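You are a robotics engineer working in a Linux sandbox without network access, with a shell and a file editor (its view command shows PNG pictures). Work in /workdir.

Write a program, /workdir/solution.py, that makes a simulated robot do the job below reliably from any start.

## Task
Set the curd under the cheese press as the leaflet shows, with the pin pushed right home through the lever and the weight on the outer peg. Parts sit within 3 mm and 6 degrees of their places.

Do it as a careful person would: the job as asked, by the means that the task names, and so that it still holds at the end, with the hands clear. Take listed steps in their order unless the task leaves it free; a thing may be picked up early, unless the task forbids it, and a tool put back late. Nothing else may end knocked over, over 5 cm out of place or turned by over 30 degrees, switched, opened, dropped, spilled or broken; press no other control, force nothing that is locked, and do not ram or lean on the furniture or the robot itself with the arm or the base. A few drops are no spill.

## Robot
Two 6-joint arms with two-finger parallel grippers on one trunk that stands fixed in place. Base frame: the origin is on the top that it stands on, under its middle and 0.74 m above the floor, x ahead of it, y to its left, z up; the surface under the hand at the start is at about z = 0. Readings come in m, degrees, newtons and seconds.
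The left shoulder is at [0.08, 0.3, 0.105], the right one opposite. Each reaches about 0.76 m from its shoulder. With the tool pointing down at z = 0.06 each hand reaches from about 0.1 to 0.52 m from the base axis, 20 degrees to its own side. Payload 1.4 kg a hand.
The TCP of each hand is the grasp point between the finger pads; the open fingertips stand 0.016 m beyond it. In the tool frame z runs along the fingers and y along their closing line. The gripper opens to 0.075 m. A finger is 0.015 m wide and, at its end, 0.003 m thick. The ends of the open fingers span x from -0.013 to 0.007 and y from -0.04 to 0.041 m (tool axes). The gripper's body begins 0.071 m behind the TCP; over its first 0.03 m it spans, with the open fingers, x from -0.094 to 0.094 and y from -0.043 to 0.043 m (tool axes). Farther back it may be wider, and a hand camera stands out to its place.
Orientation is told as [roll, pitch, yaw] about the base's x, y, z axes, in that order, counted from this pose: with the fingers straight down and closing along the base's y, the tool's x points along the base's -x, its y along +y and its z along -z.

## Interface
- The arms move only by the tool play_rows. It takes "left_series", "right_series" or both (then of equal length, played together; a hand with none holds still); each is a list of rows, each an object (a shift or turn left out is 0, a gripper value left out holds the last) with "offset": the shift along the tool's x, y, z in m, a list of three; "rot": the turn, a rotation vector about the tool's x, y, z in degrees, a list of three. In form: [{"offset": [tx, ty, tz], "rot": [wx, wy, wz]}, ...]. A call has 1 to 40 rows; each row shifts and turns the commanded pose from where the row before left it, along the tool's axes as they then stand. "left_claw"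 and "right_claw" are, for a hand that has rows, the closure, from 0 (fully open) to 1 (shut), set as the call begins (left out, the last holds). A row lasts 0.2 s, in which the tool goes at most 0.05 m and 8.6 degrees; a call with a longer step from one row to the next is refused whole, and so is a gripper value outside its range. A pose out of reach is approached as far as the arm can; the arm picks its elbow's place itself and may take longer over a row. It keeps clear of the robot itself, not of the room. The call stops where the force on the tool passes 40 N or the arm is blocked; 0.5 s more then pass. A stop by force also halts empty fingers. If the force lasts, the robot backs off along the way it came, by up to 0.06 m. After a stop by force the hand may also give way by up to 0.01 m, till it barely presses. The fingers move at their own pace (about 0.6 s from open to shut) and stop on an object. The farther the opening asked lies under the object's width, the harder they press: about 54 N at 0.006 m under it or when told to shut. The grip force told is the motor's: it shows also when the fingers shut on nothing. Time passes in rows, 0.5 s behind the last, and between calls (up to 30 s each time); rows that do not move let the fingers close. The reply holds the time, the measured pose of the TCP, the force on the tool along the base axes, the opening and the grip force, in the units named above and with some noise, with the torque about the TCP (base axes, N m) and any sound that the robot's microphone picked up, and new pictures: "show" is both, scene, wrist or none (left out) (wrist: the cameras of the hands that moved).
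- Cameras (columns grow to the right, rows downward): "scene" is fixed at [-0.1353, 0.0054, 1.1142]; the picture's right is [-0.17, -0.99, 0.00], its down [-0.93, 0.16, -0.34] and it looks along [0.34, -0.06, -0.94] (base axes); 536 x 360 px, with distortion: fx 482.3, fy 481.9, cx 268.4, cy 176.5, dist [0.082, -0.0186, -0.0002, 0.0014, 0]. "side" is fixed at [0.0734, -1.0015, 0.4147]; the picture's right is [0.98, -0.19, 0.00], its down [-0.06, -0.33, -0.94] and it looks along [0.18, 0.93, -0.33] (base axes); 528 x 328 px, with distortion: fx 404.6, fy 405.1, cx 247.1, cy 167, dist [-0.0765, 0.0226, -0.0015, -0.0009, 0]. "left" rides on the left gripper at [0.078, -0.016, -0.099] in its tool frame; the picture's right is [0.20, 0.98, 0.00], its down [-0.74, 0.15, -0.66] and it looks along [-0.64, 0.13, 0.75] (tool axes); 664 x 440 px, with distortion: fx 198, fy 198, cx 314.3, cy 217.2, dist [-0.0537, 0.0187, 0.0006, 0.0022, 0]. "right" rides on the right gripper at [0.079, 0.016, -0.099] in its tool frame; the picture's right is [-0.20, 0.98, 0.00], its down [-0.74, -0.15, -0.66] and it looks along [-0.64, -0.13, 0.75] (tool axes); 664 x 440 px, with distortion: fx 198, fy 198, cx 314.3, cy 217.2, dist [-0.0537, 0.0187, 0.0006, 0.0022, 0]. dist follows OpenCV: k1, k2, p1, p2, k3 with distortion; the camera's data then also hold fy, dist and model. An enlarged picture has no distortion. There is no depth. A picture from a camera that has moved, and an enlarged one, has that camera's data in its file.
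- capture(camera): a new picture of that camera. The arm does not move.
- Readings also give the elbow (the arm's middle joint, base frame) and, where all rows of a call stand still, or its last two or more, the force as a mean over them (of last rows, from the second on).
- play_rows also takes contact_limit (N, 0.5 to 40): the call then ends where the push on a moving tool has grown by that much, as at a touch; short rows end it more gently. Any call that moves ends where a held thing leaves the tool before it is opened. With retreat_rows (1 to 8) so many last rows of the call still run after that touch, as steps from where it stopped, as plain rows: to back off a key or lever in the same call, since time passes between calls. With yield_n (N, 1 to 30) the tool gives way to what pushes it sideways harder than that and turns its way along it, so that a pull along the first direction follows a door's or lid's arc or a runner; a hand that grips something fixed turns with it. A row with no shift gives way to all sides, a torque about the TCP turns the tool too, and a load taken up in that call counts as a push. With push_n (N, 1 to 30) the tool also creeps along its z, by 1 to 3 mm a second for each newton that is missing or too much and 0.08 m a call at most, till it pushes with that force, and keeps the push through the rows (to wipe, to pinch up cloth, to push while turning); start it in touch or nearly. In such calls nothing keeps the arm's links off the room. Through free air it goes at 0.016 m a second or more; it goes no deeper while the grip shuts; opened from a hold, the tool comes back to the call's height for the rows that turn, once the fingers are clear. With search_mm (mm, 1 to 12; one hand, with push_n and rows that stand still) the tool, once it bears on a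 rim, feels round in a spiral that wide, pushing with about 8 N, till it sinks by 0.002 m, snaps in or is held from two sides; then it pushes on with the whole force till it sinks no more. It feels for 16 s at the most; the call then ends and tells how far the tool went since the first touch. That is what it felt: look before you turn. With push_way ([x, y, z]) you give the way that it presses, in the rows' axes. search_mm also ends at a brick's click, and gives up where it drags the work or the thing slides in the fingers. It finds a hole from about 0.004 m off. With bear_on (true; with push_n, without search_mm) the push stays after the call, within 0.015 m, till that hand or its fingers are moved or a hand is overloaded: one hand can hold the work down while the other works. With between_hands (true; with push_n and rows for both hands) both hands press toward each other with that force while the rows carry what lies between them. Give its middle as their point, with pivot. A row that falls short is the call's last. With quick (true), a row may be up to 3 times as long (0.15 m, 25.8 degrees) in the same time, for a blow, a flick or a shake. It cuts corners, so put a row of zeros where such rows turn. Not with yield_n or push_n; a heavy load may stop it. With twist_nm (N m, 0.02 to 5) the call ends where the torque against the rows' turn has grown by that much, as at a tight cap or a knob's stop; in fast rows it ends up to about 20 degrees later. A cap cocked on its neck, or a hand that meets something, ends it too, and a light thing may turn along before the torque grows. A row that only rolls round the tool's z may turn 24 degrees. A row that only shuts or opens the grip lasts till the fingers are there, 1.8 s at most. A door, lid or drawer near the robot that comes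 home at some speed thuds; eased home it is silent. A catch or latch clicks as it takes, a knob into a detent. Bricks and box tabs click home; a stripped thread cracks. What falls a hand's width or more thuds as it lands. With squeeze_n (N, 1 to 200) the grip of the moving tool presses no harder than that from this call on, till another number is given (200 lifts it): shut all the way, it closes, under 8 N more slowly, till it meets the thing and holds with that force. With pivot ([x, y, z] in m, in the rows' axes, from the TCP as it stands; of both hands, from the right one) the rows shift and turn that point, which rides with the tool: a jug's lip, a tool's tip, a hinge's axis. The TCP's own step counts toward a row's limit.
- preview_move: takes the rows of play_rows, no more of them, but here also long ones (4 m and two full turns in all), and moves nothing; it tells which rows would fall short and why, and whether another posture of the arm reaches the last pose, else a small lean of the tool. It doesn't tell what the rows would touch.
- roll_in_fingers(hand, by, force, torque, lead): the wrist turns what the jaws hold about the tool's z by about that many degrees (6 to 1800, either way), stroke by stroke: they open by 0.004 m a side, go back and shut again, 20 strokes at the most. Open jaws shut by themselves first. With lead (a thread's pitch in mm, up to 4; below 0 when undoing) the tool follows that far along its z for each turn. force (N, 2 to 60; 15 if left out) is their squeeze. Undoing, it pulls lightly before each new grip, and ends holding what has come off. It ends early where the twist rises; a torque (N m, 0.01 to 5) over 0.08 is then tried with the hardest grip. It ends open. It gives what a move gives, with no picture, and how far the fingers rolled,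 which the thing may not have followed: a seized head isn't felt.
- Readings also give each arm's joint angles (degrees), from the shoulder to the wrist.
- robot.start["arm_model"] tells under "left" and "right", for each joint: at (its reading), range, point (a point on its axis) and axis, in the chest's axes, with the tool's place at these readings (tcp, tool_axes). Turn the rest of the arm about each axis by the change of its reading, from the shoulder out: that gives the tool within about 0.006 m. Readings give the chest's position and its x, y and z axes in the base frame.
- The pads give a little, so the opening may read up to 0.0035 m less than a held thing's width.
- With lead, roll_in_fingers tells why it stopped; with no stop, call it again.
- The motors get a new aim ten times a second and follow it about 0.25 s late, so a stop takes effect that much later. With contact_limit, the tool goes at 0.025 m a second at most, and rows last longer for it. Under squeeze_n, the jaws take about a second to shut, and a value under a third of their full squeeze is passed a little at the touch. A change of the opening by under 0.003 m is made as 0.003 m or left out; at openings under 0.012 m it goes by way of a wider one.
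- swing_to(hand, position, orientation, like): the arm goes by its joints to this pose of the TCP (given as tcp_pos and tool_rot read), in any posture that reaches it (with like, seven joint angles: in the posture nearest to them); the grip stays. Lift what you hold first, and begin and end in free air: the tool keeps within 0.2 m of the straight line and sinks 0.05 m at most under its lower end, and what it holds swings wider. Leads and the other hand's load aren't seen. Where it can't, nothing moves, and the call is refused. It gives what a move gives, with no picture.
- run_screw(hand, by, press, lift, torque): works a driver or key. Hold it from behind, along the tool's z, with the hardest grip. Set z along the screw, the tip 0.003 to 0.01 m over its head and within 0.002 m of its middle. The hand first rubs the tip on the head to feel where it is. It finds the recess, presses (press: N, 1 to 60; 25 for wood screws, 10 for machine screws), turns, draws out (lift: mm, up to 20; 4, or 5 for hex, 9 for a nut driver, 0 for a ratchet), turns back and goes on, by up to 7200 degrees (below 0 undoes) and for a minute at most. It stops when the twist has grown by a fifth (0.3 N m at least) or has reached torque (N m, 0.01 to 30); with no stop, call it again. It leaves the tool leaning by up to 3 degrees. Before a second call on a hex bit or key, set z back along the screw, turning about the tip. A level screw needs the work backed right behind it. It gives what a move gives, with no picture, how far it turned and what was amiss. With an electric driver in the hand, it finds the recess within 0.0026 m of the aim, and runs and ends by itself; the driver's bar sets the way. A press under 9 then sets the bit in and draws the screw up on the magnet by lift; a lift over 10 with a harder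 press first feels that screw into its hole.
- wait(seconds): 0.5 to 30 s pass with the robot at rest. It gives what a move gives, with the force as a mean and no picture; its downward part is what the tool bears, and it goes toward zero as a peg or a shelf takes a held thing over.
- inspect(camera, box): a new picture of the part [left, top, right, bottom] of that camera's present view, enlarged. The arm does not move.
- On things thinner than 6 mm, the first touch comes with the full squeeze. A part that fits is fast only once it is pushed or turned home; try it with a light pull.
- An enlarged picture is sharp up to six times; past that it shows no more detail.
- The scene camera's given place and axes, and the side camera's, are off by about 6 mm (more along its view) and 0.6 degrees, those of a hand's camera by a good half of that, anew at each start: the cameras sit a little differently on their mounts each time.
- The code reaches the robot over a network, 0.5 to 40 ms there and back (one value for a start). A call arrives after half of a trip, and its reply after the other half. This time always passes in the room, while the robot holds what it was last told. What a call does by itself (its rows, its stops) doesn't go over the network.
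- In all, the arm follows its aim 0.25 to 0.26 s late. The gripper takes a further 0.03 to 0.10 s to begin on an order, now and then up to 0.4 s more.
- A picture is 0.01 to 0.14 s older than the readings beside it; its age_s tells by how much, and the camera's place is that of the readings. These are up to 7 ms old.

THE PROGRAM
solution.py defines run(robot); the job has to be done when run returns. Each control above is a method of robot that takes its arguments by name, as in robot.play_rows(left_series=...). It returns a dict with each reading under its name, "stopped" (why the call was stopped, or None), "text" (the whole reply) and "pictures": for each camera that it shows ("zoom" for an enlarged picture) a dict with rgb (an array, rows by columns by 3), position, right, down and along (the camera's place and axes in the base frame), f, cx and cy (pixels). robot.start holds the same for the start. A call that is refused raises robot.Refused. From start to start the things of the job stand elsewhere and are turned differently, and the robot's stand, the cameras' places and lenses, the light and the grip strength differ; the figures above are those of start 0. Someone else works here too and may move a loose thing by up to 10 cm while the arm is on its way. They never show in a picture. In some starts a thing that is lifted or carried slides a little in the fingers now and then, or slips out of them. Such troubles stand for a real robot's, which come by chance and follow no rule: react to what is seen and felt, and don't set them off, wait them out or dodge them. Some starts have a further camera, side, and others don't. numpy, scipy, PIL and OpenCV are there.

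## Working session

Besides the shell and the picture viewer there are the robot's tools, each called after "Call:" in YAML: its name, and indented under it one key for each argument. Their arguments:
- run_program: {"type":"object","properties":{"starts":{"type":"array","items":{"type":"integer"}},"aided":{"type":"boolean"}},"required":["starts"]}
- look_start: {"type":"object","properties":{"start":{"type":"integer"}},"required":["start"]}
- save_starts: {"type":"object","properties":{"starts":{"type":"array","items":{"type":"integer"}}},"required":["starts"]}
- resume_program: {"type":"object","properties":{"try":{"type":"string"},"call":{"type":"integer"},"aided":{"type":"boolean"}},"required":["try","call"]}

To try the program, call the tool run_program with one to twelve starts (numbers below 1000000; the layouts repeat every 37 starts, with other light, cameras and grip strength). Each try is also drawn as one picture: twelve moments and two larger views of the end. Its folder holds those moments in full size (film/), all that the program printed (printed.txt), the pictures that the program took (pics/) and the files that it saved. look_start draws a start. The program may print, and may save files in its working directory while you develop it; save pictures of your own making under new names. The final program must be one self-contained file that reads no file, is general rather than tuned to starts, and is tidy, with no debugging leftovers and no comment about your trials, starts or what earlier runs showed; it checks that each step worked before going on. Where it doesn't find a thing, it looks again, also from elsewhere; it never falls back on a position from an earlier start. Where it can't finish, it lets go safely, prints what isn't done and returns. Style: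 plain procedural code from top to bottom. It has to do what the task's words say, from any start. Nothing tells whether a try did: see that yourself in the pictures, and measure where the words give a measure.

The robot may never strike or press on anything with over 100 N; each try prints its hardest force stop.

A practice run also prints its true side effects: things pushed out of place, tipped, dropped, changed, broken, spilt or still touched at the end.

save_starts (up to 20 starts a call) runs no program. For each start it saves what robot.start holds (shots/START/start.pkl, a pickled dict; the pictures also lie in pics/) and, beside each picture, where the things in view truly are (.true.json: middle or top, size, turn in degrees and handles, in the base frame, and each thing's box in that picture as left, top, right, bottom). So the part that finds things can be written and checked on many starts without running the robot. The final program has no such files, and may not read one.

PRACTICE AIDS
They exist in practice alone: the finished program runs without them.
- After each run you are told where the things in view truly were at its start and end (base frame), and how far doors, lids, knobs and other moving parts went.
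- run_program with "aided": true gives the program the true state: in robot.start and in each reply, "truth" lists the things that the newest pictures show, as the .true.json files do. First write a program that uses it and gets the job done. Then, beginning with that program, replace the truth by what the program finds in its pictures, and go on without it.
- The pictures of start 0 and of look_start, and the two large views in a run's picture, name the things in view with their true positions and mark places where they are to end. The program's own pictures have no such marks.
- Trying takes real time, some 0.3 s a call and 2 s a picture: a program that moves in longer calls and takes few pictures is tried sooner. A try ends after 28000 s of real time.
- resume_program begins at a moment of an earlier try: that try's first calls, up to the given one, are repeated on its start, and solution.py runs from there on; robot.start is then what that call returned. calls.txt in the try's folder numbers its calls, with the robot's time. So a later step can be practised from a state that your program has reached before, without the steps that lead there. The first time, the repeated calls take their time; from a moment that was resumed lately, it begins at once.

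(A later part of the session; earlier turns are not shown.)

```bash
cd /workdir; wc -l src/*.py; cat dev/go.sh; cat dev/ed.py; cat src/a_core.py src/b_shapes.py
```

```text
  147 src/a_core.py
  267 src/b_shapes.py
  182 src/c_vision.py
  122 src/d_arms.py
  180 src/e_motion.py
  183 src/f_search.py
   96 src/g_survey.py
  243 src/h_hand.py
  168 src/i_plan.py
  252 src/j_steps.py
   27 src/y_debug.py
 1867 total
#!/bin/bash
# go.sh [resume pattern]
cd /workdir; dev/build.sh; echo "RESUME='$1'" >> solution.py; python -c "import ast;ast.parse(open('solution.py').read())"; python -m pyflakes solution.py 2>/dev/null
def sub(f,a,b,n=1):
    f='/workdir/src/'+f; s=open(f).read(); assert s.count(a)>=1,(f,a); open(f,'w').write(s.replace(a,b) if n==0 else s.replace(a,b,n))
def put(f,name,text):
    """replace top-level def name (up to the next top-level statement) by text"""
    import re
    f='/workdir/src/'+f; s=open(f).read(); a=s.index('\ndef '+name+'(')+1
    m=re.search(r'\n\n\n(?=\S)|\n*\Z',s[a:]); open(f,'w').write(s[:a]+text.strip('\n')+s[a+m.start():] if text.strip() else s[:a]+s[a+m.end():])
"""Assemble the lever cheese press: dish, mould, curd, follower, push rod, lever, pin, weight.

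Things are found by fitting their shapes to the pictures. The press serves as the
gauge on which the cameras and the arms' joint errors are calibrated. Units are metres and radians.
"""
import cv2
import numpy as np
from scipy.optimize import least_squares
from scipy.sparse.csgraph import dijkstra
from scipy.spatial import ConvexHull
from scipy.spatial.transform import Rotation

MM = 0.001
DEG = np.pi / 180
X, Y, Z = np.eye(3)
HANDS = ("left", "right")


class Trouble(Exception):
    """A step did not work out."""


# ---------------------------------------------------------------- poses (4 x 4, stackable)

def unit(v):
    return v / np.maximum(np.linalg.norm(v, axis=-1, keepdims=True), 1e-12)


def pose(rot=np.eye(3), pos=(0, 0, 0)):
    rot, pos = np.asarray(rot, float), np.asarray(pos, float)
    out = np.zeros(np.broadcast_shapes(rot.shape[:-2], pos.shape[:-1]) + (4, 4))
    out[..., :3, :3], out[..., :3, 3], out[..., 3, 3] = rot, pos, 1
    return out


def shift(pos):
    return pose(pos=pos)


def turn(axis, angle):
    """Turn about coordinate axis 0, 1 or 2."""
    rot = np.zeros(np.shape(angle) + (3, 3))
    i, j = (axis + 1) % 3, (axis + 2) % 3
    rot[..., axis, axis] = 1
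    rot[..., i, i] = rot[..., j, j] = np.cos(angle)
    rot[..., j, i], rot[..., i, j] = np.sin(angle), -np.sin(angle)
    return pose(rot)


def twist(v):
    """Pose from a shift and a rotation vector."""
    v = np.asarray(v, float)
    return pose(Rotation.from_rotvec(v[..., 3:].reshape(-1, 3)).as_matrix().reshape(v.shape[:-1] + (3, 3)), v[..., :3])


def untwist(frame):
    rot = Rotation.from_matrix(frame[..., :3, :3].reshape(-1, 3, 3)).as_rotvec()
    return np.concatenate([frame[..., :3, 3], rot.reshape(frame.shape[:-2] + (3,))], -1)


def inverse(frame):
    rot = np.swapaxes(frame[..., :3, :3], -1, -2)
    return pose(rot, -(rot @ frame[..., :3, 3:])[..., 0])


def carry(frame, points):
    """Points (n x 3) taken through one pose or a stack of poses."""
    return np.asarray(points) @ np.swapaxes(frame[..., :3, :3], -1, -2) + frame[..., None, :3, 3]


def nudged(frame, v):
    """The pose shifted, and turned about its own origin, along the world's axes."""
    step = twist(v)
    return pose(step[..., :3, :3] @ frame[..., :3, :3], step[..., :3, 3] + frame[..., :3, 3])


def gap_between(frame, goal):
    """The nudge that takes a pose to the goal."""
    return untwist(pose(goal[..., :3, :3] @ np.swapaxes(frame[..., :3, :3], -1, -2), goal[..., :3, 3] - frame[..., :3, 3]))


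def grid(*axes):
    return np.stack(np.meshgrid(*axes, indexing="ij"), -1).reshape(-1, len(axes))


def span(half, step):
    return np.arange(-round(half / step), round(half / step) + 1) * step


def spread(along, about, rot=np.eye(3)):
    """Covariance of a nudge from deviations along and about the axes of rot."""
    full = np.kron(np.eye(2), rot)
    return full @ np.diag(np.r_[np.broadcast_to(along, 3), np.broadcast_to(about, 3)] ** 2) @ full.T


def spread_at(frame, source, covariance):
    """Covariance of a pose that hangs rigidly on another with this covariance."""
    lever = np.eye(6)
    lever[:3, 3:] = np.cross(frame[:3, 3] - source[:3, 3], np.eye(3))
    return lever @ covariance @ lever.T


# ---------------------------------------------------------------- arm kinematics
# Joints: base yaw, shoulder, elbow, wrist pitch, wrist side (0 in the arm's plane), roll.

SHOULDER = {"left": np.array([0.06, 0.3, 0.105]), "right": np.array([0.06, -0.3, 0.105])}
LINKS = [((0, 0, 0), 2), ((0.02, 0, 0), 1), ((0, 0, 0.264), 1), ((-0.06, 0, 0.245), 1), ((0, 0, 0.074), 0), ((0, 0, 0), 2)]
TCP = np.array([0.044, 0, 0.1664])
LIMITS = {"left": np.radians([[-173, -88, 20, -88, -88, -118], [148, 118, 175, 88, 88, 118]]),
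          "right": np.radians([[-148, -88, 20, -88, -88, -118], [173, 118, 175, 88, 88, 118]])}
DOWN = turn(1, np.pi)
MOUNT = {hand: shift((0.0790, -0.0163 * side, -0.0990)) @ turn(2, (90 - 11.71 * side) * DEG) @ turn(0, -41.04 * DEG)
         for hand, side in zip(HANDS, (1, -1))}


def link_frames(hand, q):
    """Frames of the six links and of the tool."""
    frames, frame = [], shift(SHOULDER[hand])
    for (offset, axis), angle in zip(LINKS, np.moveaxis(q, -1, 0)):
        frame = frame @ shift(offset) @ turn(axis, angle)
        frames.append(frame)
    return frames + [frame @ shift(TCP)]


def solve_joints(hand, tool):
    """Joint angles for tool poses; NaN where a pose is out of reach."""
    upper, fore, kink = 0.264, np.hypot(0.245, 0.06), np.arctan2(0.06, 0.245)
    wrist = tool[..., :3, 3] - tool[..., :3, :3] @ TCP - SHOULDER[hand]
    yaw = np.arctan2(wrist[..., 1], wrist[..., 0])
    rot = turn(2, -yaw) @ tool
    side = -np.arcsin(np.clip(rot[..., 1, 2], -1, 1))
    pitch = np.arctan2(rot[..., 0, 2], rot[..., 2, 2]) % (2 * np.pi)
    rest = turn(0, -side) @ turn(1, -pitch) @ rot
    out = np.hypot(wrist[..., 0], wrist[..., 1]) - 0.02 - 0.074 * np.sin(pitch)
    up = wrist[..., 2] - 0.074 * np.cos(pitch)
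    bend = (out ** 2 + up ** 2 - upper ** 2 - fore ** 2) / (2 * upper * fore)
    elbow = np.where(abs(bend) < 1, np.arccos(np.clip(bend, -1, 1)), np.nan)
    shoulder = np.arctan2(out, up) - np.arctan2(fore * np.sin(elbow), upper + fore * bend)
    return np.stack([yaw, shoulder, elbow + kink, pitch - shoulder - elbow - kink, side,
                     np.arctan2(rest[..., 1, 0], rest[..., 0, 0])], -1)


def read_tool(reply, hand):
    rot = Rotation.from_euler("xyz", reply[hand + "_tool_rot"], degrees=True).as_matrix()
    return pose(rot, reply[hand + "_tcp_pos"]) @ DOWN


# ---------------------------------------------------------------- shapes (given in mm)
# A solid is a block, a tube or a convex hull. An edge sample is a row of
# point, tangent, the two faces' normals, rounding radius, and side (for a cylinder's outline).

def block(low, high, colour=None, at=np.eye(4)):
    low, high = np.array(low) * MM, np.array(high) * MM
    half = abs(high - low) / 2
    planes = np.c_[np.vstack([np.eye(3), -np.eye(3)]), -np.tile(half, 2)]
    return dict(at=at @ shift((low + high) / 2), half=half, planes=planes, size=np.linalg.norm(half), colour=colour)


def tube(outer, inner, bottom, top, colour=None, at=np.eye(4)):
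    half = (top - bottom) / 2 * MM
    return dict(at=at @ shift(Z * (top + bottom) / 2 * MM), radii=(outer * MM, inner * MM), half=np.array([outer * MM, outer * MM, half]),
                size=np.hypot(outer * MM, half), colour=colour)


def hull(points):
    points = np.array(points) * MM
    middle = points.mean(0)
    planes = np.unique(ConvexHull(points - middle).equations.round(7), axis=0)
    return dict(at=shift(middle), planes=planes, size=np.linalg.norm(points - middle, axis=1).max(), colour=None)


def rod_between(start, end, radius):
    axis = unit(end - start)
    across = unit(np.cross(axis, Y + 0.01 * X))
    return tube(radius / MM, 0, 0, np.linalg.norm(end - start) / MM, at=pose(np.c_[across, np.cross(axis, across), axis], start))


def placed(solids, frame):
    return [dict(solid, at=frame @ solid["at"]) for solid in solids]


def ray_depth(solid, origins, rays, inset=0.0):
    """Distance along each ray to the solid, shrunk by the inset; infinite for a miss."""
    rot = solid["at"][:3, :3]
    start, way = (origins - solid["at"][:3, 3]) @ rot, rays @ rot
    if "planes" in solid:
        height = start @ solid["planes"][:, :3].T + solid["planes"][:, 3] + inset
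        rate = way @ solid["planes"][:, :3].T + 1e-12
        near = np.where(rate < 0, -height / rate, 0).max(-1).clip(0)
        far = np.where(rate > 0, -height / rate, np.inf).min(-1)
    else:
        outer, inner = solid["radii"]
        ends = [(side * (solid["half"][2] - inset) - start[..., 2]) / (way[..., 2] + 1e-12) for side in (-1, 1)]
        flat = (way[..., :2] ** 2).sum(-1) + 1e-12
        middle = -(start[..., :2] * way[..., :2]).sum(-1) / flat
        miss = (start[..., :2] ** 2).sum(-1) / flat - middle ** 2
        wall, bore = [np.sqrt((r ** 2 / flat - miss).clip(0)) for r in (outer - inset, inner + inset if inner else 0)]
        near = np.maximum(np.minimum(*ends), middle - wall).clip(0)
        near = np.where(abs(near - middle) < bore, middle + bore, near)
        far = np.minimum(np.maximum(*ends), middle + wall)
    return np.where(near < far, near, np.inf)


def distance_to(solid, points):
    """Signed distance of points from a solid; for a hull, a lower bound of it."""
    local = (points - solid["at"][:3, 3]) @ solid["at"][:3, :3]
    if "half" not in solid:
        return (local @ solid["planes"][:, :3].T + solid["planes"][:, 3]).max(-1)
    if "radii" in solid:
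        outer, inner = solid["radii"]
        radius = np.hypot(local[..., 0], local[..., 1])
        beyond = np.stack([np.maximum(radius - outer, inner - radius if inner else -1), abs(local[..., 2]) - solid["half"][2]], -1)
    else:
        beyond = abs(local) - solid["half"]
    return np.linalg.norm(beyond.clip(0), axis=-1) + beyond.max(-1).clip(None, 0)


def skin_points(solid):
    """Points on the outside of a block or a tube."""
    steps = [np.linspace(-half, half, 2 + int(half / (8 * MM))) for half in solid["half"]]
    if "radii" in solid:
        angle, height = grid(np.arange(0, 360, 22.5) * DEG, steps[2]).T
        points = np.c_[solid["radii"][0] * np.cos(angle), solid["radii"][0] * np.sin(angle), height]
    else:
        points = grid(*steps)
    return carry(solid["at"], points)


def edge(start, end, normal_a, normal_b, count, radius=0, side=0):
    start, end = np.array(start) * MM, np.array(end) * MM
    points = start + (np.arange(count)[:, None] + 0.5) / count * (end - start)
    return np.c_[points, np.tile(np.r_[unit(end - start), normal_a, normal_b, radius * MM, side], (count, 1))]


def moved_edges(edges, frame):
    ways = edges[:, 3:12].reshape(-1, 3, 3) @ frame[:3, :3].T
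    return np.c_[carry(frame, edges[:, :3]), ways.reshape(-1, 9), edges[:, 12:]]


def turned_edges(profile, count=48, at=np.eye(4), skip=(), soft=()):
    """Edges of a turned profile of (radius, height) corners, listed up the outside and in over the top.

    A soft corner shows only where it is the outline.
    """
    profile = np.array(profile, float)
    slope = unit(np.diff(profile, axis=0))
    normals = np.c_[slope[:, 1], np.zeros(len(slope)), -slope[:, 0]]
    spins = turn(2, np.arange(count) * 2 * np.pi / count)[:, :3, :3]
    rows = []
    for i, (radius, height) in enumerate(profile[:-1]):
        if i > 0 and i not in skip:
            parts = [spins @ v for v in ((radius * MM, 0, height * MM), Y, normals[i - 1], normals[i])]
            rows.append(np.hstack(parts + [np.tile([1e-6 * (i in soft), 0], (count, 1))]))
        top = profile[i + 1]
        if top[0] == radius and top[1] > height + 3:
            samples = int(np.clip((top[1] - height) / 2, 3, 14))
            rows += [edge((0, 0, height), (0, 0, top[1]), 0 * X, 0 * X, samples, radius, side) for side in (1, -1)]
    return moved_edges(np.vstack(rows), at)


def block_edges(low, high, counts, radius=0):
    """Edges of a block, with so many samples on those along x, y and z."""
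    rows, axes = [], np.eye(3)
    inner = np.array([low, high], float) + [[radius], [-radius]]
    for k, a, b in grid(range(3), range(2), range(2)):
        i, j = (k + 1) % 3, (k + 2) % 3
        corner = inner[a, i] * axes[i] + inner[b, j] * axes[j]
        if counts[k]:
            rows.append(edge(corner + inner[0, k] * axes[k], corner + inner[1, k] * axes[k],
                             (2 * a - 1) * axes[i], (2 * b - 1) * axes[j], counts[k], radius))
    return np.vstack(rows)


def body(edges, solids):
    skin = np.vstack([skin_points(solid) for solid in solids])
    middle = (skin.min(0) + skin.max(0)) / 2
    return dict(edges=np.vstack(edges), solids=solids, skin=skin, middle=middle, size=np.linalg.norm(skin - middle, axis=1).max())


def squashed(shape, way, ratio):
    """A convex shape narrowed along a direction."""
    edges, squash = shape["edges"].copy(), np.eye(3) + (ratio - 1) * np.outer(way, way)
    edges[:, :3] = (edges[:, :3] - shape["middle"]) @ squash + shape["middle"]
    edges[:, 3:6] = unit(edges[:, 3:6] @ squash)
    edges[:, 12] *= ratio
    return dict(shape, edges=edges, solids=[])


def mouth_edges(radius, face, at):
    """The rims of a countersunk hole along y, on the faces at +-face."""
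    return [turned_edges([(radius + 1, face), (radius, face), (radius - 1, face - 1)], 20, at @ turn(0, side * np.pi / 2)) for side in (1, -1)]


def press_body():
    """Origin on the table under the ring's middle; x runs along the lever, away from the post."""
    edges = [block_edges((-125, -65, 0), (155, 65, 20), (40, 20, 0), 2),
             turned_edges([(56, 19), (56, 20), (56, 24), (50.7, 24), (50.7, 20), (50.7, 19)], 60)[:240],
             block_edges((-119, -19.5, 20), (-75, 19.5, 139), (0, 0, 24), 1.6),
             block_edges((-119, -19.5, 139), (-75, 19.5, 166), (0, 0, 6)),
             edge((-75, -7.5, 139), (-75, 7.5, 139), X, Z, 6),
             edge((-117, -16, 168.3), (-117, 16, 168.3), Z, unit(Z - X), 8)]
    edges += mouth_edges(5.9, 19.5, shift(HINGE))
    solids = [block((-125, -65, 0), (155, 65, 20), "wood"), tube(56, 50.7, 20, 24),
              block((-119, -19.5, 20), (-75, 19.5, 139), "wood"), block((-119, -19.5, 139), (-105.5, 19.5, 167), "wood")]
    for side in (1, -1):
        solids.append(block((-105.5, 7.5 * side, 139), (-75, 19.5 * side, 167), "wood"))
        solids += [tube(8, 0, 20, 26, at=shift((x * MM, 52 * side * MM, 0))) for x in (-112, 142)]
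        edges.append(edge((-75, 7.5 * side, 139), (-75, 7.5 * side, 166), X, -side * Y, 8))
        for y, out in ((19.5 * side, side), (7.5 * side, -side)):
            bevel = unit(Z + out * Y)
            edges.append(edge((-102, y - 2 * out, 168.3), (-78, y - 2 * out, 168.3), Z, bevel, 8))
            edges.append(edge((-102, y, 166.2), (-78, y, 166.2), out * Y, bevel, 8))
    return body(edges, solids)


def lever_body():
    """Origin in the middle of the pivot hole; x runs toward the pegs."""
    edges = [block_edges((-15, -7, -11), (15, 7, 11), (8, 4, 6)), block_edges((15, -7, -11), (230, 7, 11), (40, 0, 0), 1.5),
             block_edges((215, -7, -11), (230, 7, 11), (0, 4, 6), 1.5)] + mouth_edges(5.5, 7, np.eye(4))
    solids = [block((-15, -7, -11), (15, 7, 11), "brass"), block((15, -6.7, -10.7), (229.7, 6.7, 10.7), "wood")]
    for x in PEGS:
        at = shift(x * X)
        edges.append(turned_edges([(0, 11), (15, 11), (15, 14), (4, 14), (4, 27), (2.3, 30), (0, 30)], 24, at, skip=(3, 4)))
        solids += [tube(15, 0, 11, 14, "brass", at), tube(4, 0, 14, 28, None, at)]
    return body(edges, solids)


def blocks_body(blocks, colour):
    edges = [block_edges(low, high, np.clip(np.subtract(high, low) // 5, 0, 16).astype(int)) for low, high in blocks]
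    return body(edges, [block(low, high, colour) for low, high in blocks])


HINGE = np.array([-90, 0, 150]) * MM
PEGS = (160 * MM, 210 * MM)
LEAFLET_LEAN = turn(0, -30 * DEG)
BODIES = {
    "press": press_body(),
    "dish": body([turned_edges([(0, 0), (49.8, 0), (49.8, 19.2), (49.8, 21.8), (47.4, 21.8), (47.4, 19.4), (47.4, 3.7), (34.7, 3.7), (34.7, 9.7),
                                (32.5, 9.7), (30.8, 8), (30.8, 3.7), (0, 3.7)], 60, skip=(6, 9), soft=(3, 4))],
                 [tube(47.4, 0, 0, 3.7, "grey"), tube(49.8, 47.4, 0, 21.8), tube(34.7, 30.8, 3.7, 8, "grey"), tube(34.7, 32.5, 8, 9.7, "grey")]),
    "mould": body([turned_edges([(27, 0), (30.1, 0), (30.1, 70), (28.6, 70), (27, 68.5), (27, 0), (30.1, 0)])],
                  [tube(30.1, 27, 0, 68.5, "grey"), tube(30.1, 28.6, 68.5, 70)]),
    "curd": body([turned_edges([(0, 0), (22.9, 0), (25.2, 3.2), (25.2, 44.8), (22.9, 48), (0, 48)], soft=(2, 3))],
                 [tube(25.2, 0, 3.2, 44.8, "cream"), tube(22.9, 0, 0, 48, "cream")]),
    "follower": body([turned_edges([(0, 0), (24.5, 0), (26, 1.5), (26, 11), (25.2, 12.2), (12, 12.2), (12, 36), (8.1, 36), (6.6, 34.5), (6.6, 20)])],
                     [tube(26, 0, 1.5, 11, "wood"), tube(24.5, 0, 0, 12.2, "wood"), tube(12, 8.1, 12, 36, "wood"), tube(8.5, 6.6, 12, 34.5)]),
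    "rod": body([turned_edges([(0, 0), (4.1, 0), (6, 1), (6, 13.8), (9, 13.8), (9, 37.8), (12, 37.8), (12, 43), (11, 44), (0, 44)], 32, skip=(3, 5))],
                [tube(6, 0, 1, 14, "grey"), tube(9, 0, 13.8, 38, "grey"), tube(12, 0, 37.8, 43, "grey"), tube(11, 0, 43, 44, "grey"),
                 tube(4.1, 0, 0, 1)]),
    "lever": lever_body(),
    "pin": body([turned_edges([(0, -20), (8.5, -20), (9.9, -18.7), (9.9, 0), (4, 0), (4, 43.3), (2.3, 47.3), (0, 47.3)], 24, skip=(4, 5), soft=(2,))],
                [tube(9.9, 0, -18.7, 0, "red"), tube(8.5, 0, -20, 0, "red"), tube(4, 0, 0, 43.3), tube(2.3, 0, 43, 47.3)]),
    "weight": body([turned_edges([(0, 0), (21, 0), (22.5, 1.3), (22.5, 43), (20.5, 45), (0, 45)])],
                   [tube(22.5, 0, 1.3, 43, "black"), tube(20.5, 0, 0, 45, "black")]),
    "slate": body([turned_edges([(0, 0), (44, 0), (44, 7), (0, 7)])], [tube(44, 0, 0, 7, "black")]),
    "lever rest": blocks_body([((-86, -25, 0), (-74, 25, 14)), ((74, -25, 0), (86, 25, 14)), ((-74, -9, 0), (74, 9, 6))], "white"),
    "pin rest": blocks_body([((-22, -35, 0), (22, 35, 5)), ((-11, 5, 5), (-6, 28, 27)), ((6, 5, 5), (11, 28, 27)), ((-5, -20, 5), (5, -12, 13))], "white"),
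    "rod rest": body([block_edges((-25, -25, 0), (25, 25, 5), (10, 10, 0)), turned_edges([(0, 5), (14, 5), (14, 20), (6.5, 20), (6.5, 5)], 32)],
                     [block((-25, -25, 0), (25, 25, 5), "white"), tube(14, 6.5, 5, 20, "white")]),
    "cheeses": body([block_edges((-120, -57, 0), (120, 57, 14), (20, 10, 0))]
                    + [turned_edges([(0, 14), (28, 14), (28, 54), (0, 54)], 32, shift(x * MM * X)) for x in (-75, 0, 75)],
                    [tube(28, 0, 14, 54, "orange", shift(x * MM * X)) for x in (0, -75, 75)] + [block((-120, -57, 0), (120, 57, 14))]),
    "leaflet": body([moved_edges(block_edges((-210, 0, 0), (210, 1, 305), (40, 0, 30)), LEAFLET_LEAN)],
                    [block((-209, -0.2, 1), (209, 2, 11), "white", LEAFLET_LEAN), block((-210, 0, 0), (210, 2, 305), None, LEAFLET_LEAN),
                     block((-205, 10, 0), (205, 190, 3)), block((-205, 110, 0), (205, 190, 180))]),
}

# The mast with the robot's head and the arms' feet, in the base frame.
FEET = blocks_body([((25.5, y - 99.5, 0), (94.5, y + 99.5, 5)) for y in (300, -300)], "black")
MAST = [tube(55, 0, 0, 40), tube(42, 0, 40, 100), rod_between(0.05 * Z, np.array([-0.165, 0, 0.6]), 0.024),
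        block((-178, -50, 600), (-86, 55, 665))]
TRUNK = MAST + FEET["solids"]
COLUMNS = {hand: tube(44, 0, 0, 140, at=shift(SHOULDER[hand] * (1, 1, 0))) for hand in HANDS}
# The robot keeps its hands out of the whole hull round an arm's foot and column.
BASES = [solid for hand in HANDS for solid in placed([hull(np.vstack([grid((-35, 35), (-100, 100), [0]), grid((-35, 35), (-45, 45), [120])]))],
                                                     shift(SHOULDER[hand] * (1, 1, 0)))]
UPPER_ARM = tube(36, 0, -30, 300)

FINGER = [(16, -4, 2), (12, -8, 2.5), (0, -19, 4.5), (-15, -34, 7.5), (-31, -50, 14), (-40, -65, 18), (-51, -94, 23), (-62, -94, 23)]


def finger_section(z):
    """Rear edge and thickness of a finger at a height along the tool, in mm; its front edge is at x = 6.5."""
    table = np.array(FINGER[::-1], float)
    return np.interp(z, table[:, 0], table[:, 1]), np.interp(z, table[:, 0], table[:, 2])


def finger_hulls(side):
    return [hull([(x, side * y, z) for z, rear, thick in rows for x in (rear - 1, 7.5) for y in (-0.7, thick + 1)])
            for rows in ([(17, -4, 2)] + FINGER[1:4], FINGER[3:5], FINGER[4:])]


def finger_balls():
    """Balls (x, y, z, radius) that fill the finger on the +y side when the gripper is shut."""
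    balls = []
    for z in (14.7, 11, 7, 2, -4, -11, -19, -28, -38, -50):
        rear, thick = finger_section(z)
        radius = thick / 2
        count = min(6, 2 + int((6.5 - rear) / max(2 * radius, 6)))
        balls += [(x, radius, z, radius) for x in np.linspace(rear + radius, 6.5 - radius, count)]
    return np.array(balls) * MM


FINGER_HULLS = {side: finger_hulls(side) for side in (1, -1)}
FINGER_BALLS = finger_balls()
PALM = [block((-94, -50, -86), (8, 50, -60)), tube(32, 0, -200, -86, at=shift((-0.044, 0, 0)))]
PALM_BALLS = np.array([(x, y, -73, 16) for x in (-82, -56, -30, -4) for y in (-48, -16, 16, 48)]
                      + [(-44, 0, z, 36) for z in (-105, -140, -175)] + [(x, 0, -113, 20) for x in (10, 45)]
                      + [(83, y, -104, 22) for y in (-16, 16)]) * MM
LINK_BALLS = {1: np.array([(0, 0, z, 44) for z in range(64, 280, 50)]) * MM,
              2: np.array([(-60, 0, z, 38) for z in range(10, 260, 47)]) * MM,
              3: np.array([(0, 0, 0, 42), (-45, 0, 10, 38), (-60, 0, 72, 40)]) * MM}
```

```bash
cd /workdir; cat src/c_vision.py src/d_arms.py
```

```text
# ---------------------------------------------------------------- pictures
# A view is a pinhole picture with its camera's pose ("at") and the solids that may hide things in it.

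def camera_pose(picture):
    return pose(Rotation.from_matrix(np.c_[picture["right"], picture["down"], picture["along"]]).as_matrix(), picture["position"])


def make_view(picture, at, hiders):
    rgb, focal = picture["rgb"], picture["f"]
    if picture.get("dist") is not None:
        lens = [np.array([[focal, 0, picture["cx"]], [0, fy, picture["cy"]], [0, 0, 1]]) for fy in (picture.get("fy", focal), focal)]
        maps = cv2.initUndistortRectifyMap(lens[0], np.array(picture["dist"]), None, lens[1], rgb.shape[1::-1], cv2.CV_32FC1)
        rgb = cv2.remap(rgb, *maps, cv2.INTER_LINEAR, borderMode=cv2.BORDER_REPLICATE)
    return dict(rgb=rgb, log=np.log(rgb.astype(np.float32) + 12), f=focal, centre=np.array([picture["cx"], picture["cy"]]),
                covered=np.pad(np.ones(np.subtract(rgb.shape[:2], 6), np.float32), 3), at=at, hiders=hiders, cache={})


def pixels(view, points):
    local = (points - view["at"][:3, 3]) @ view["at"][:3, :3]
    return view["f"] * local[..., :2] / np.maximum(local[..., 2:], 1e-3) + view["centre"]


def rays_through(view, pixel):
    flat = (pixel - view["centre"]) / view["f"]
    return unit(np.concatenate([flat, np.ones_like(flat[..., :1])], -1)) @ view["at"][:3, :3].T


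def in_picture(view, pixel):
    return sample(view["covered"], pixel) > 0.5


def pixel_size(view, point):
    return max((point - view["at"][:3, 3]) @ view["at"][:3, 2], 0.03) / view["f"]


def sample(image, pixel):
    """Values of an image at any array of pixels."""
    flat = pixel.reshape(-1, 2).clip(-1, 4000).astype(np.float32)
    rows = np.resize(flat, (len(flat) // 1000 + 1, 1000, 2))
    values = cv2.remap(image, rows, None, cv2.INTER_LINEAR, borderMode=cv2.BORDER_REPLICATE)
    return values.reshape((-1,) + image.shape[2:])[:len(flat)].reshape(pixel.shape[:-1] + image.shape[2:])


def in_sight(eye, points, solids, inset=0.3 * MM):
    """Which points no solid hides from the eye."""
    free = np.ones(len(points), bool)
    if not solids or not len(points):
        return free
    rays, length = unit(eye - points), np.linalg.norm(eye - points, axis=-1)
    centres, sizes = np.array([solid["at"][:3, 3] for solid in solids]) - eye, np.array([solid["size"] for solid in solids])
    along = (-rays @ centres.T).clip(0, length[:, None])
    near = (centres ** 2).sum(1) + along * (along + 2 * rays @ centres.T) < (sizes - inset) ** 2
    for k in np.flatnonzero(near.any(0)):
        free[near[:, k]] &= ray_depth(solids[k], points[near[:, k]], rays[near[:, k]], inset) > length[near[:, k]]
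    return free


def outline(view, shape, frame, others):
    """The edge samples that a view should show: points, pixels, pixel normals and weights."""
    eye = view["at"][:3, 3]
    edges = moved_edges(shape["edges"], frame)
    point, tangent, normal_a, normal_b = edges[:, 0:3], edges[:, 3:6], edges[:, 6:9], edges[:, 9:12]
    radius, side = edges[:, 12:13], edges[:, 13:14]
    sight = point - eye
    square = sight - tangent * (sight * tangent).sum(1, keepdims=True)
    across = unit(np.cross(tangent, square))
    across *= np.where(side != 0, side, np.sign((across * (normal_a + normal_b)).sum(1, keepdims=True) + 1e-9))
    near = np.minimum(radius / np.linalg.norm(square, axis=1, keepdims=True), 0.99)
    points = point + radius * (across * np.sqrt(1 - near ** 2) - near * unit(square))
    front_a, front_b = (sight * normal_a).sum(1) < 0, (sight * normal_b).sum(1) < 0
    rim = (side[:, 0] != 0) | (front_a != front_b)
    keep = (rim | (front_a & front_b & (radius[:, 0] == 0))) & in_picture(view, pixels(view, points))
    points, tangent, rim = points[keep], tangent[keep], rim[keep]
    probes = points + 0.2 * MM * across[keep] * rim[:, None] + MM * unit(eye - points)
    keep = in_sight(eye, probes, placed(shape["solids"], frame) + others + view["hiders"])
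    points, tangent, rim = points[keep], tangent[keep], rim[keep]
    pixel = pixels(view, points)
    way = unit(pixels(view, points + 0.1 * MM * tangent) - pixel)
    return points, pixel, way[:, ::-1] * (1, -1), np.where(rim, 1.0, 0.5)


def edge_field(view, blur):
    """Direction of the picture's edges (doubled angle), with their contrast levelled."""
    key = ("field", blur)
    if key not in view["cache"]:
        fine = max(0.8, blur / 4)
        image = cv2.GaussianBlur(view["log"], (0, 0), fine)
        light = image.mean(2, keepdims=True)
        image = np.dstack([light, 2 * (image - light)])
        dx, dy = [cv2.Sobel(image, cv2.CV_32F, *order) * fine / 4 for order in ((1, 0), (0, 1))]
        xx, yy, xy = (dx * dx).sum(2), (dy * dy).sum(2), (dx * dy).sum(2)
        field = np.dstack([xx - yy, 2 * xy]) / (xx + yy + 0.06 ** 2)[..., None]
        view["cache"][key] = cv2.GaussianBlur(field, (0, 0), blur) * (0.7 + 0.7 * blur / fine)
    return view["cache"][key]


def edge_match(view, pixel, normal, blur):
    field = sample(edge_field(view, float(np.round(np.clip(blur, 1, 12)))), pixel)
    value = field[..., 0] * (normal[:, 0] ** 2 - normal[:, 1] ** 2) + field[..., 1] * 2 * normal[:, 0] * normal[:, 1]
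    return np.minimum(value, 1) * in_picture(view, pixel)


def nearest_edges(view, pixel, normal, reach):
    """Offset to the best edge within reach along each normal, and how clear that edge is."""
    step = max(1, round(reach / 8))
    count = int(np.ceil(reach / step)) + 1
    if ("soft", step) not in view["cache"]:
        view["cache"]["soft", step] = cv2.GaussianBlur(view["log"], (0, 0), 0.7 * step)
    offsets = np.arange(-count - 1, count + 2)
    line = pixel[:, None] + step * offsets[:, None] * normal[:, None]
    beside = step * normal[:, None, ::-1] * (1, -1)
    profile = sum(sample(view["cache"]["soft", step], line + k * beside) for k in (-2, 0, 2)) / 3
    change = profile[:, 2:] - profile[:, :-2]
    light = change.mean(2)
    strength = np.sqrt(light ** 2 + 4 * ((change - light[..., None]) ** 2).sum(2))
    before, here, after = strength[:, :-2], strength[:, 1:-1], strength[:, 2:]
    offsets = offsets[2:-2]
    merit = ((here >= before) & (here > after)) * here / (here + 0.15) * np.exp(-0.5 * (offsets / (0.6 * count)) ** 2)
    best = np.arange(len(pixel)), merit.argmax(1)
    fraction = 0.5 * (before - after)[best] / np.minimum((before - 2 * here + after)[best], -1e-6)
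    clear = (merit[best] > 0) * np.clip((here[best] - 0.025) / 0.1, 0, 1)
    return (offsets[best[1]] + fraction.clip(-1, 1)) * step, clear


def fit_pose(shape, frame, views, others, prior, reaches, slack=0.0):
    """Pull a shape onto the edges in the views.

    The prior is a pose and its covariance; each view may also be off by the slack.
    Gives the pose, what the edges alone tell of it (an information matrix), and the share of edges found.
    """
    size = 6 + 2 * len(views)
    stiff = np.eye(size) / max(slack, 1e-6) ** 2
    stiff[:6, :6] = np.linalg.inv(prior[1])
    drift = np.zeros((len(views), 2))
    for reach in reaches:
        seen = []
        for k, view in enumerate(views):
            points, pixel, normal, weight = outline(view, shape, frame, others)
            if len(points) >= 8:
                scale = pixel_size(view, points.mean(0))
                pixel = pixel + drift[k] / scale
                offset, clear = nearest_edges(view, pixel, normal, max(reach / scale, 2))
                seen.append((k, view, carry(inverse(frame), points), normal, (pixel * normal).sum(1) + offset, weight, clear, scale))
        for _ in range(3):
            told, pull, found, total = np.zeros((size, size)), np.zeros(size), 0, 1e-9
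            for k, view, local, normal, aim, weight, clear, scale in seen:
                points = carry(frame, local)
                error = ((pixels(view, points) + drift[k] / scale) * normal).sum(1) - aim
                eye = (points - view["at"][:3, 3]) @ view["at"][:3, :3]
                slope = view["f"] / eye[:, 2:] * np.c_[normal, -(normal * eye[:, :2]).sum(1) / eye[:, 2]] @ view["at"][:3, :3].T
                rows = np.zeros((len(points), size))
                rows[:, :6] = np.c_[slope, np.cross(points - frame[:3, 3], slope)]
                rows[:, 6 + 2 * k:8 + 2 * k] = normal / scale
                noise = max(0.6, reach / scale / 2.5)
                trust = weight * clear / (1 + (error / noise) ** 2) ** 2 / noise ** 2 / 5
                told += rows.T @ (trust[:, None] * rows)
                pull += rows.T @ (trust * error)
                found += (weight * (clear > 0.1) * (abs(error) < max(1, 0.35 * MM / scale))).sum()
                total += weight.sum()
            step = -np.linalg.solve(told + stiff, pull + stiff @ np.r_[gap_between(prior[0], frame), drift.ravel()])
            frame, drift = nudged(frame, step[:6]), drift + step[6:].reshape(-1, 2)
    told = told[:6, :6] - told[:6, 6:] @ np.linalg.solve((told + stiff)[6:, 6:], told[6:, :6])
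    return frame, told, found / max(total, 20)


def plan_view(tiles, at, hiders):
    """Join a camera's enlarged pictures into one that looks straight down at the table, a millimetre a pixel."""
    eye = at[:3, 3]
    plan = pose(np.array([-Y, -X, -Z]).T, eye)
    picture = dict(rgb=np.zeros((900, 1500, 3), np.uint8), f=eye[2] / MM, cx=750 - eye[1] / MM, cy=800 - eye[0] / MM)
    lens = np.array([[picture["f"], 0, picture["cx"]], [0, picture["f"], picture["cy"]], [0, 0, 1]])
    total, weight = np.zeros((900, 1500, 3)), np.full((900, 1500), 1e-6)
    for tile in tiles:
        warp = lens @ plan[:3, :3].T @ at[:3, :3] @ np.linalg.inv([[tile["f"], 0, tile["cx"]], [0, tile["f"], tile["cy"]], [0, 0, 1]])
        inside = cv2.distanceTransform(np.pad(np.ones(np.subtract(tile["rgb"].shape[:2], 4), np.uint8), 2), cv2.DIST_L1, 3)
        share = cv2.warpPerspective(inside, warp, (1500, 900))
        total += share[..., None] * cv2.warpPerspective(tile["rgb"], warp, (1500, 900), flags=cv2.INTER_CUBIC)
        weight += share
    picture["rgb"] = (total / weight[..., None]).round().astype(np.uint8)
    return dict(make_view(picture, plan, hiders), covered=np.pad(weight[1:-1, 1:-1] > 3, 1).astype(np.float32))


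# ---------------------------------------------------------------- the arms as they really stand
# An arm's errors are its joint offsets, its joints' give under gravity, its camera's mount and its foot.

MASSES = [(1, (0, 0, 0.132), 1.47), (2, (-0.054, 0, 0.122), 0.98), (3, (0, 0, 0.05), 0.46), (4, (0, 0, 0), 0.35), (5, (0, 0, 0.07), 0.7)]
USUAL_ERRORS = np.r_[np.zeros(6), np.array([0, 0.03, 0.03, 0.45, 0.45, 0.45]) * DEG, np.zeros(12)]
ERROR_SPREAD = np.r_[np.array([0.5, 0.5, 0.5, 3, 3, 3]) * DEG, np.array([0.01, 0.05, 0.05, 0.25, 0.25, 0.25]) * DEG,
                     np.array([3, 3, 6]) * MM, [0.3 * DEG] * 3, np.array([10, 10, 4]) * MM, [0.1 * DEG] * 3]
OPEN = 75 * MM


def gravity_torques(hand, q, load):
    frames, torques = link_frames(hand, q), np.zeros(np.shape(q))
    for link, point, mass in MASSES + [(6, (0, 0, 0), load)]:
        where = frames[link][..., :3, :3] @ point + frames[link][..., :3, 3]
        for j, (_, axis) in enumerate(LINKS[:link + 1]):
            lever, way = where - frames[j][..., :3, 3], frames[j][..., :3, axis]
            torques[..., j] += 9.81 * mass * (lever[..., 0] * way[..., 1] - lever[..., 1] * way[..., 0])
    return torques


def joint_errors(arm, q):
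    return arm["errors"][:6] + arm["errors"][6:12] * gravity_torques(arm["hand"], q, arm["load"])


def foot_pose(arm):
    return shift(SHOULDER[arm["hand"]]) @ twist(arm["errors"][18:]) @ shift(-SHOULDER[arm["hand"]])


def true_frames(arm, q):
    """Where the links and the tool are when the joints read q."""
    foot = foot_pose(arm)
    return [foot @ frame for frame in link_frames(arm["hand"], q + joint_errors(arm, q))]


def camera_mount(arm):
    return MOUNT[arm["hand"]] @ twist(arm["errors"][12:18])


def tool_pose(arm):
    return true_frames(arm, arm["q"])[-1]


def joints_for(arm, tool):
    """The joint readings at which the tool really has these poses."""
    true = solve_joints(arm["hand"], inverse(foot_pose(arm)) @ tool)
    return true - joint_errors(arm, true - joint_errors(arm, true))


def joint_room(arm, q):
    """How far a posture is from the joints' limits and from having the wrist over the base axis; negative out of reach."""
    low, high = LIMITS[arm["hand"]]
    slopes = np.cumsum(q[..., 1:4], -1)
    out = 0.02 + np.sin(slopes) @ (0.264, 0.245, 0.074) - 0.06 * np.cos(slopes[..., 1])
    return np.nan_to_num(np.minimum(np.minimum(q - low, high - q).min(-1), 4 * (out - 0.07)), nan=-1)


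def gripper_solids(gap):
    return PALM + [solid for side in (1, -1) for solid in placed(FINGER_HULLS[side], shift(side * gap / 2 * Y))]


def gripper_balls(gap):
    return np.vstack([PALM_BALLS] + [(FINGER_BALLS + (0, gap / 2, 0, 0)) * (1, side, 1, 1) for side in (1, -1)])


def arm_solids(arm):
    frames = true_frames(arm, arm["q"])
    solids = [COLUMNS[arm["hand"]]] + placed(gripper_solids(arm["gap"]), frames[-1])
    for link, balls in LINK_BALLS.items():
        ends = carry(frames[link], balls[[0, -1], :3])
        way = unit(ends[1] - ends[0]) * 0.03
        solids.append(rod_between(ends[0] - way, ends[1] + way, balls[:, 3].max()))
    return solids


def thing_solids(cell, but=()):
    return [solid for name, frame in cell["things"].items() if name not in but for solid in placed(BODIES[name]["solids"], frame)]


def obstacles(cell, arm, but=()):
    """All that the arm must keep clear of."""
    others = [solid for other in cell["arms"].values() if other is not arm for solid in arm_solids(other)]
    return TRUNK + cell["walls"] + others + thing_solids(cell, but)


def ball_clearance(centres, radii, solids, horizon=0.06):
    """Least distance of each set of balls from the table and the solids, up to the horizon."""
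    least = np.minimum(centres[..., 2] - radii, horizon).min(-1)
    middle = centres.mean(-2)
    reach = (np.linalg.norm(centres - middle[..., None, :], axis=-1) + radii).max(-1)
    for solid in solids:
        near = distance_to(solid, middle) - reach < least
        if near.any():
            least[near] = np.minimum(least[near], (distance_to(solid, centres[near]) - radii).min(-1))
    return least


def link_clearance(arm, frames, solids):
    gaps = [ball_clearance(carry(frames[link], balls[:, :3]), balls[:, 3], solids) for link, balls in LINK_BALLS.items()]
    return np.min(gaps, axis=0)


def hand_clearance(arm, frames, balls, solids):
    """Clearance of balls that ride with the tool, also from the arm's own column and upper arm."""
    centres = carry(frames[-1], balls[:, :3])
    own = distance_to(tube(44, 0, -40, 300), carry(inverse(frames[1]) @ frames[-1], balls[:, :3])) - balls[:, 3]
    return np.minimum(ball_clearance(centres, balls[:, 3], solids + [COLUMNS[arm["hand"]]]), own.min(-1))


def load_balls(name, grip):
    """The skin of a part in the tool's frame, as balls without size."""
    return np.pad(carry(grip, BODIES[name]["skin"]), ((0, 0), (0, 1)))


def clearance(arm, q, solids):
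    """Clearance of the arm, with what it holds, in each of the postures."""
    frames = true_frames(arm, q)
    balls = gripper_balls(arm["gap"])
    if arm["held"]:
        balls = np.vstack([balls, load_balls(arm["held"], arm["grip"])])
    return np.minimum(link_clearance(arm, frames, solids), hand_clearance(arm, frames, balls, solids))
```

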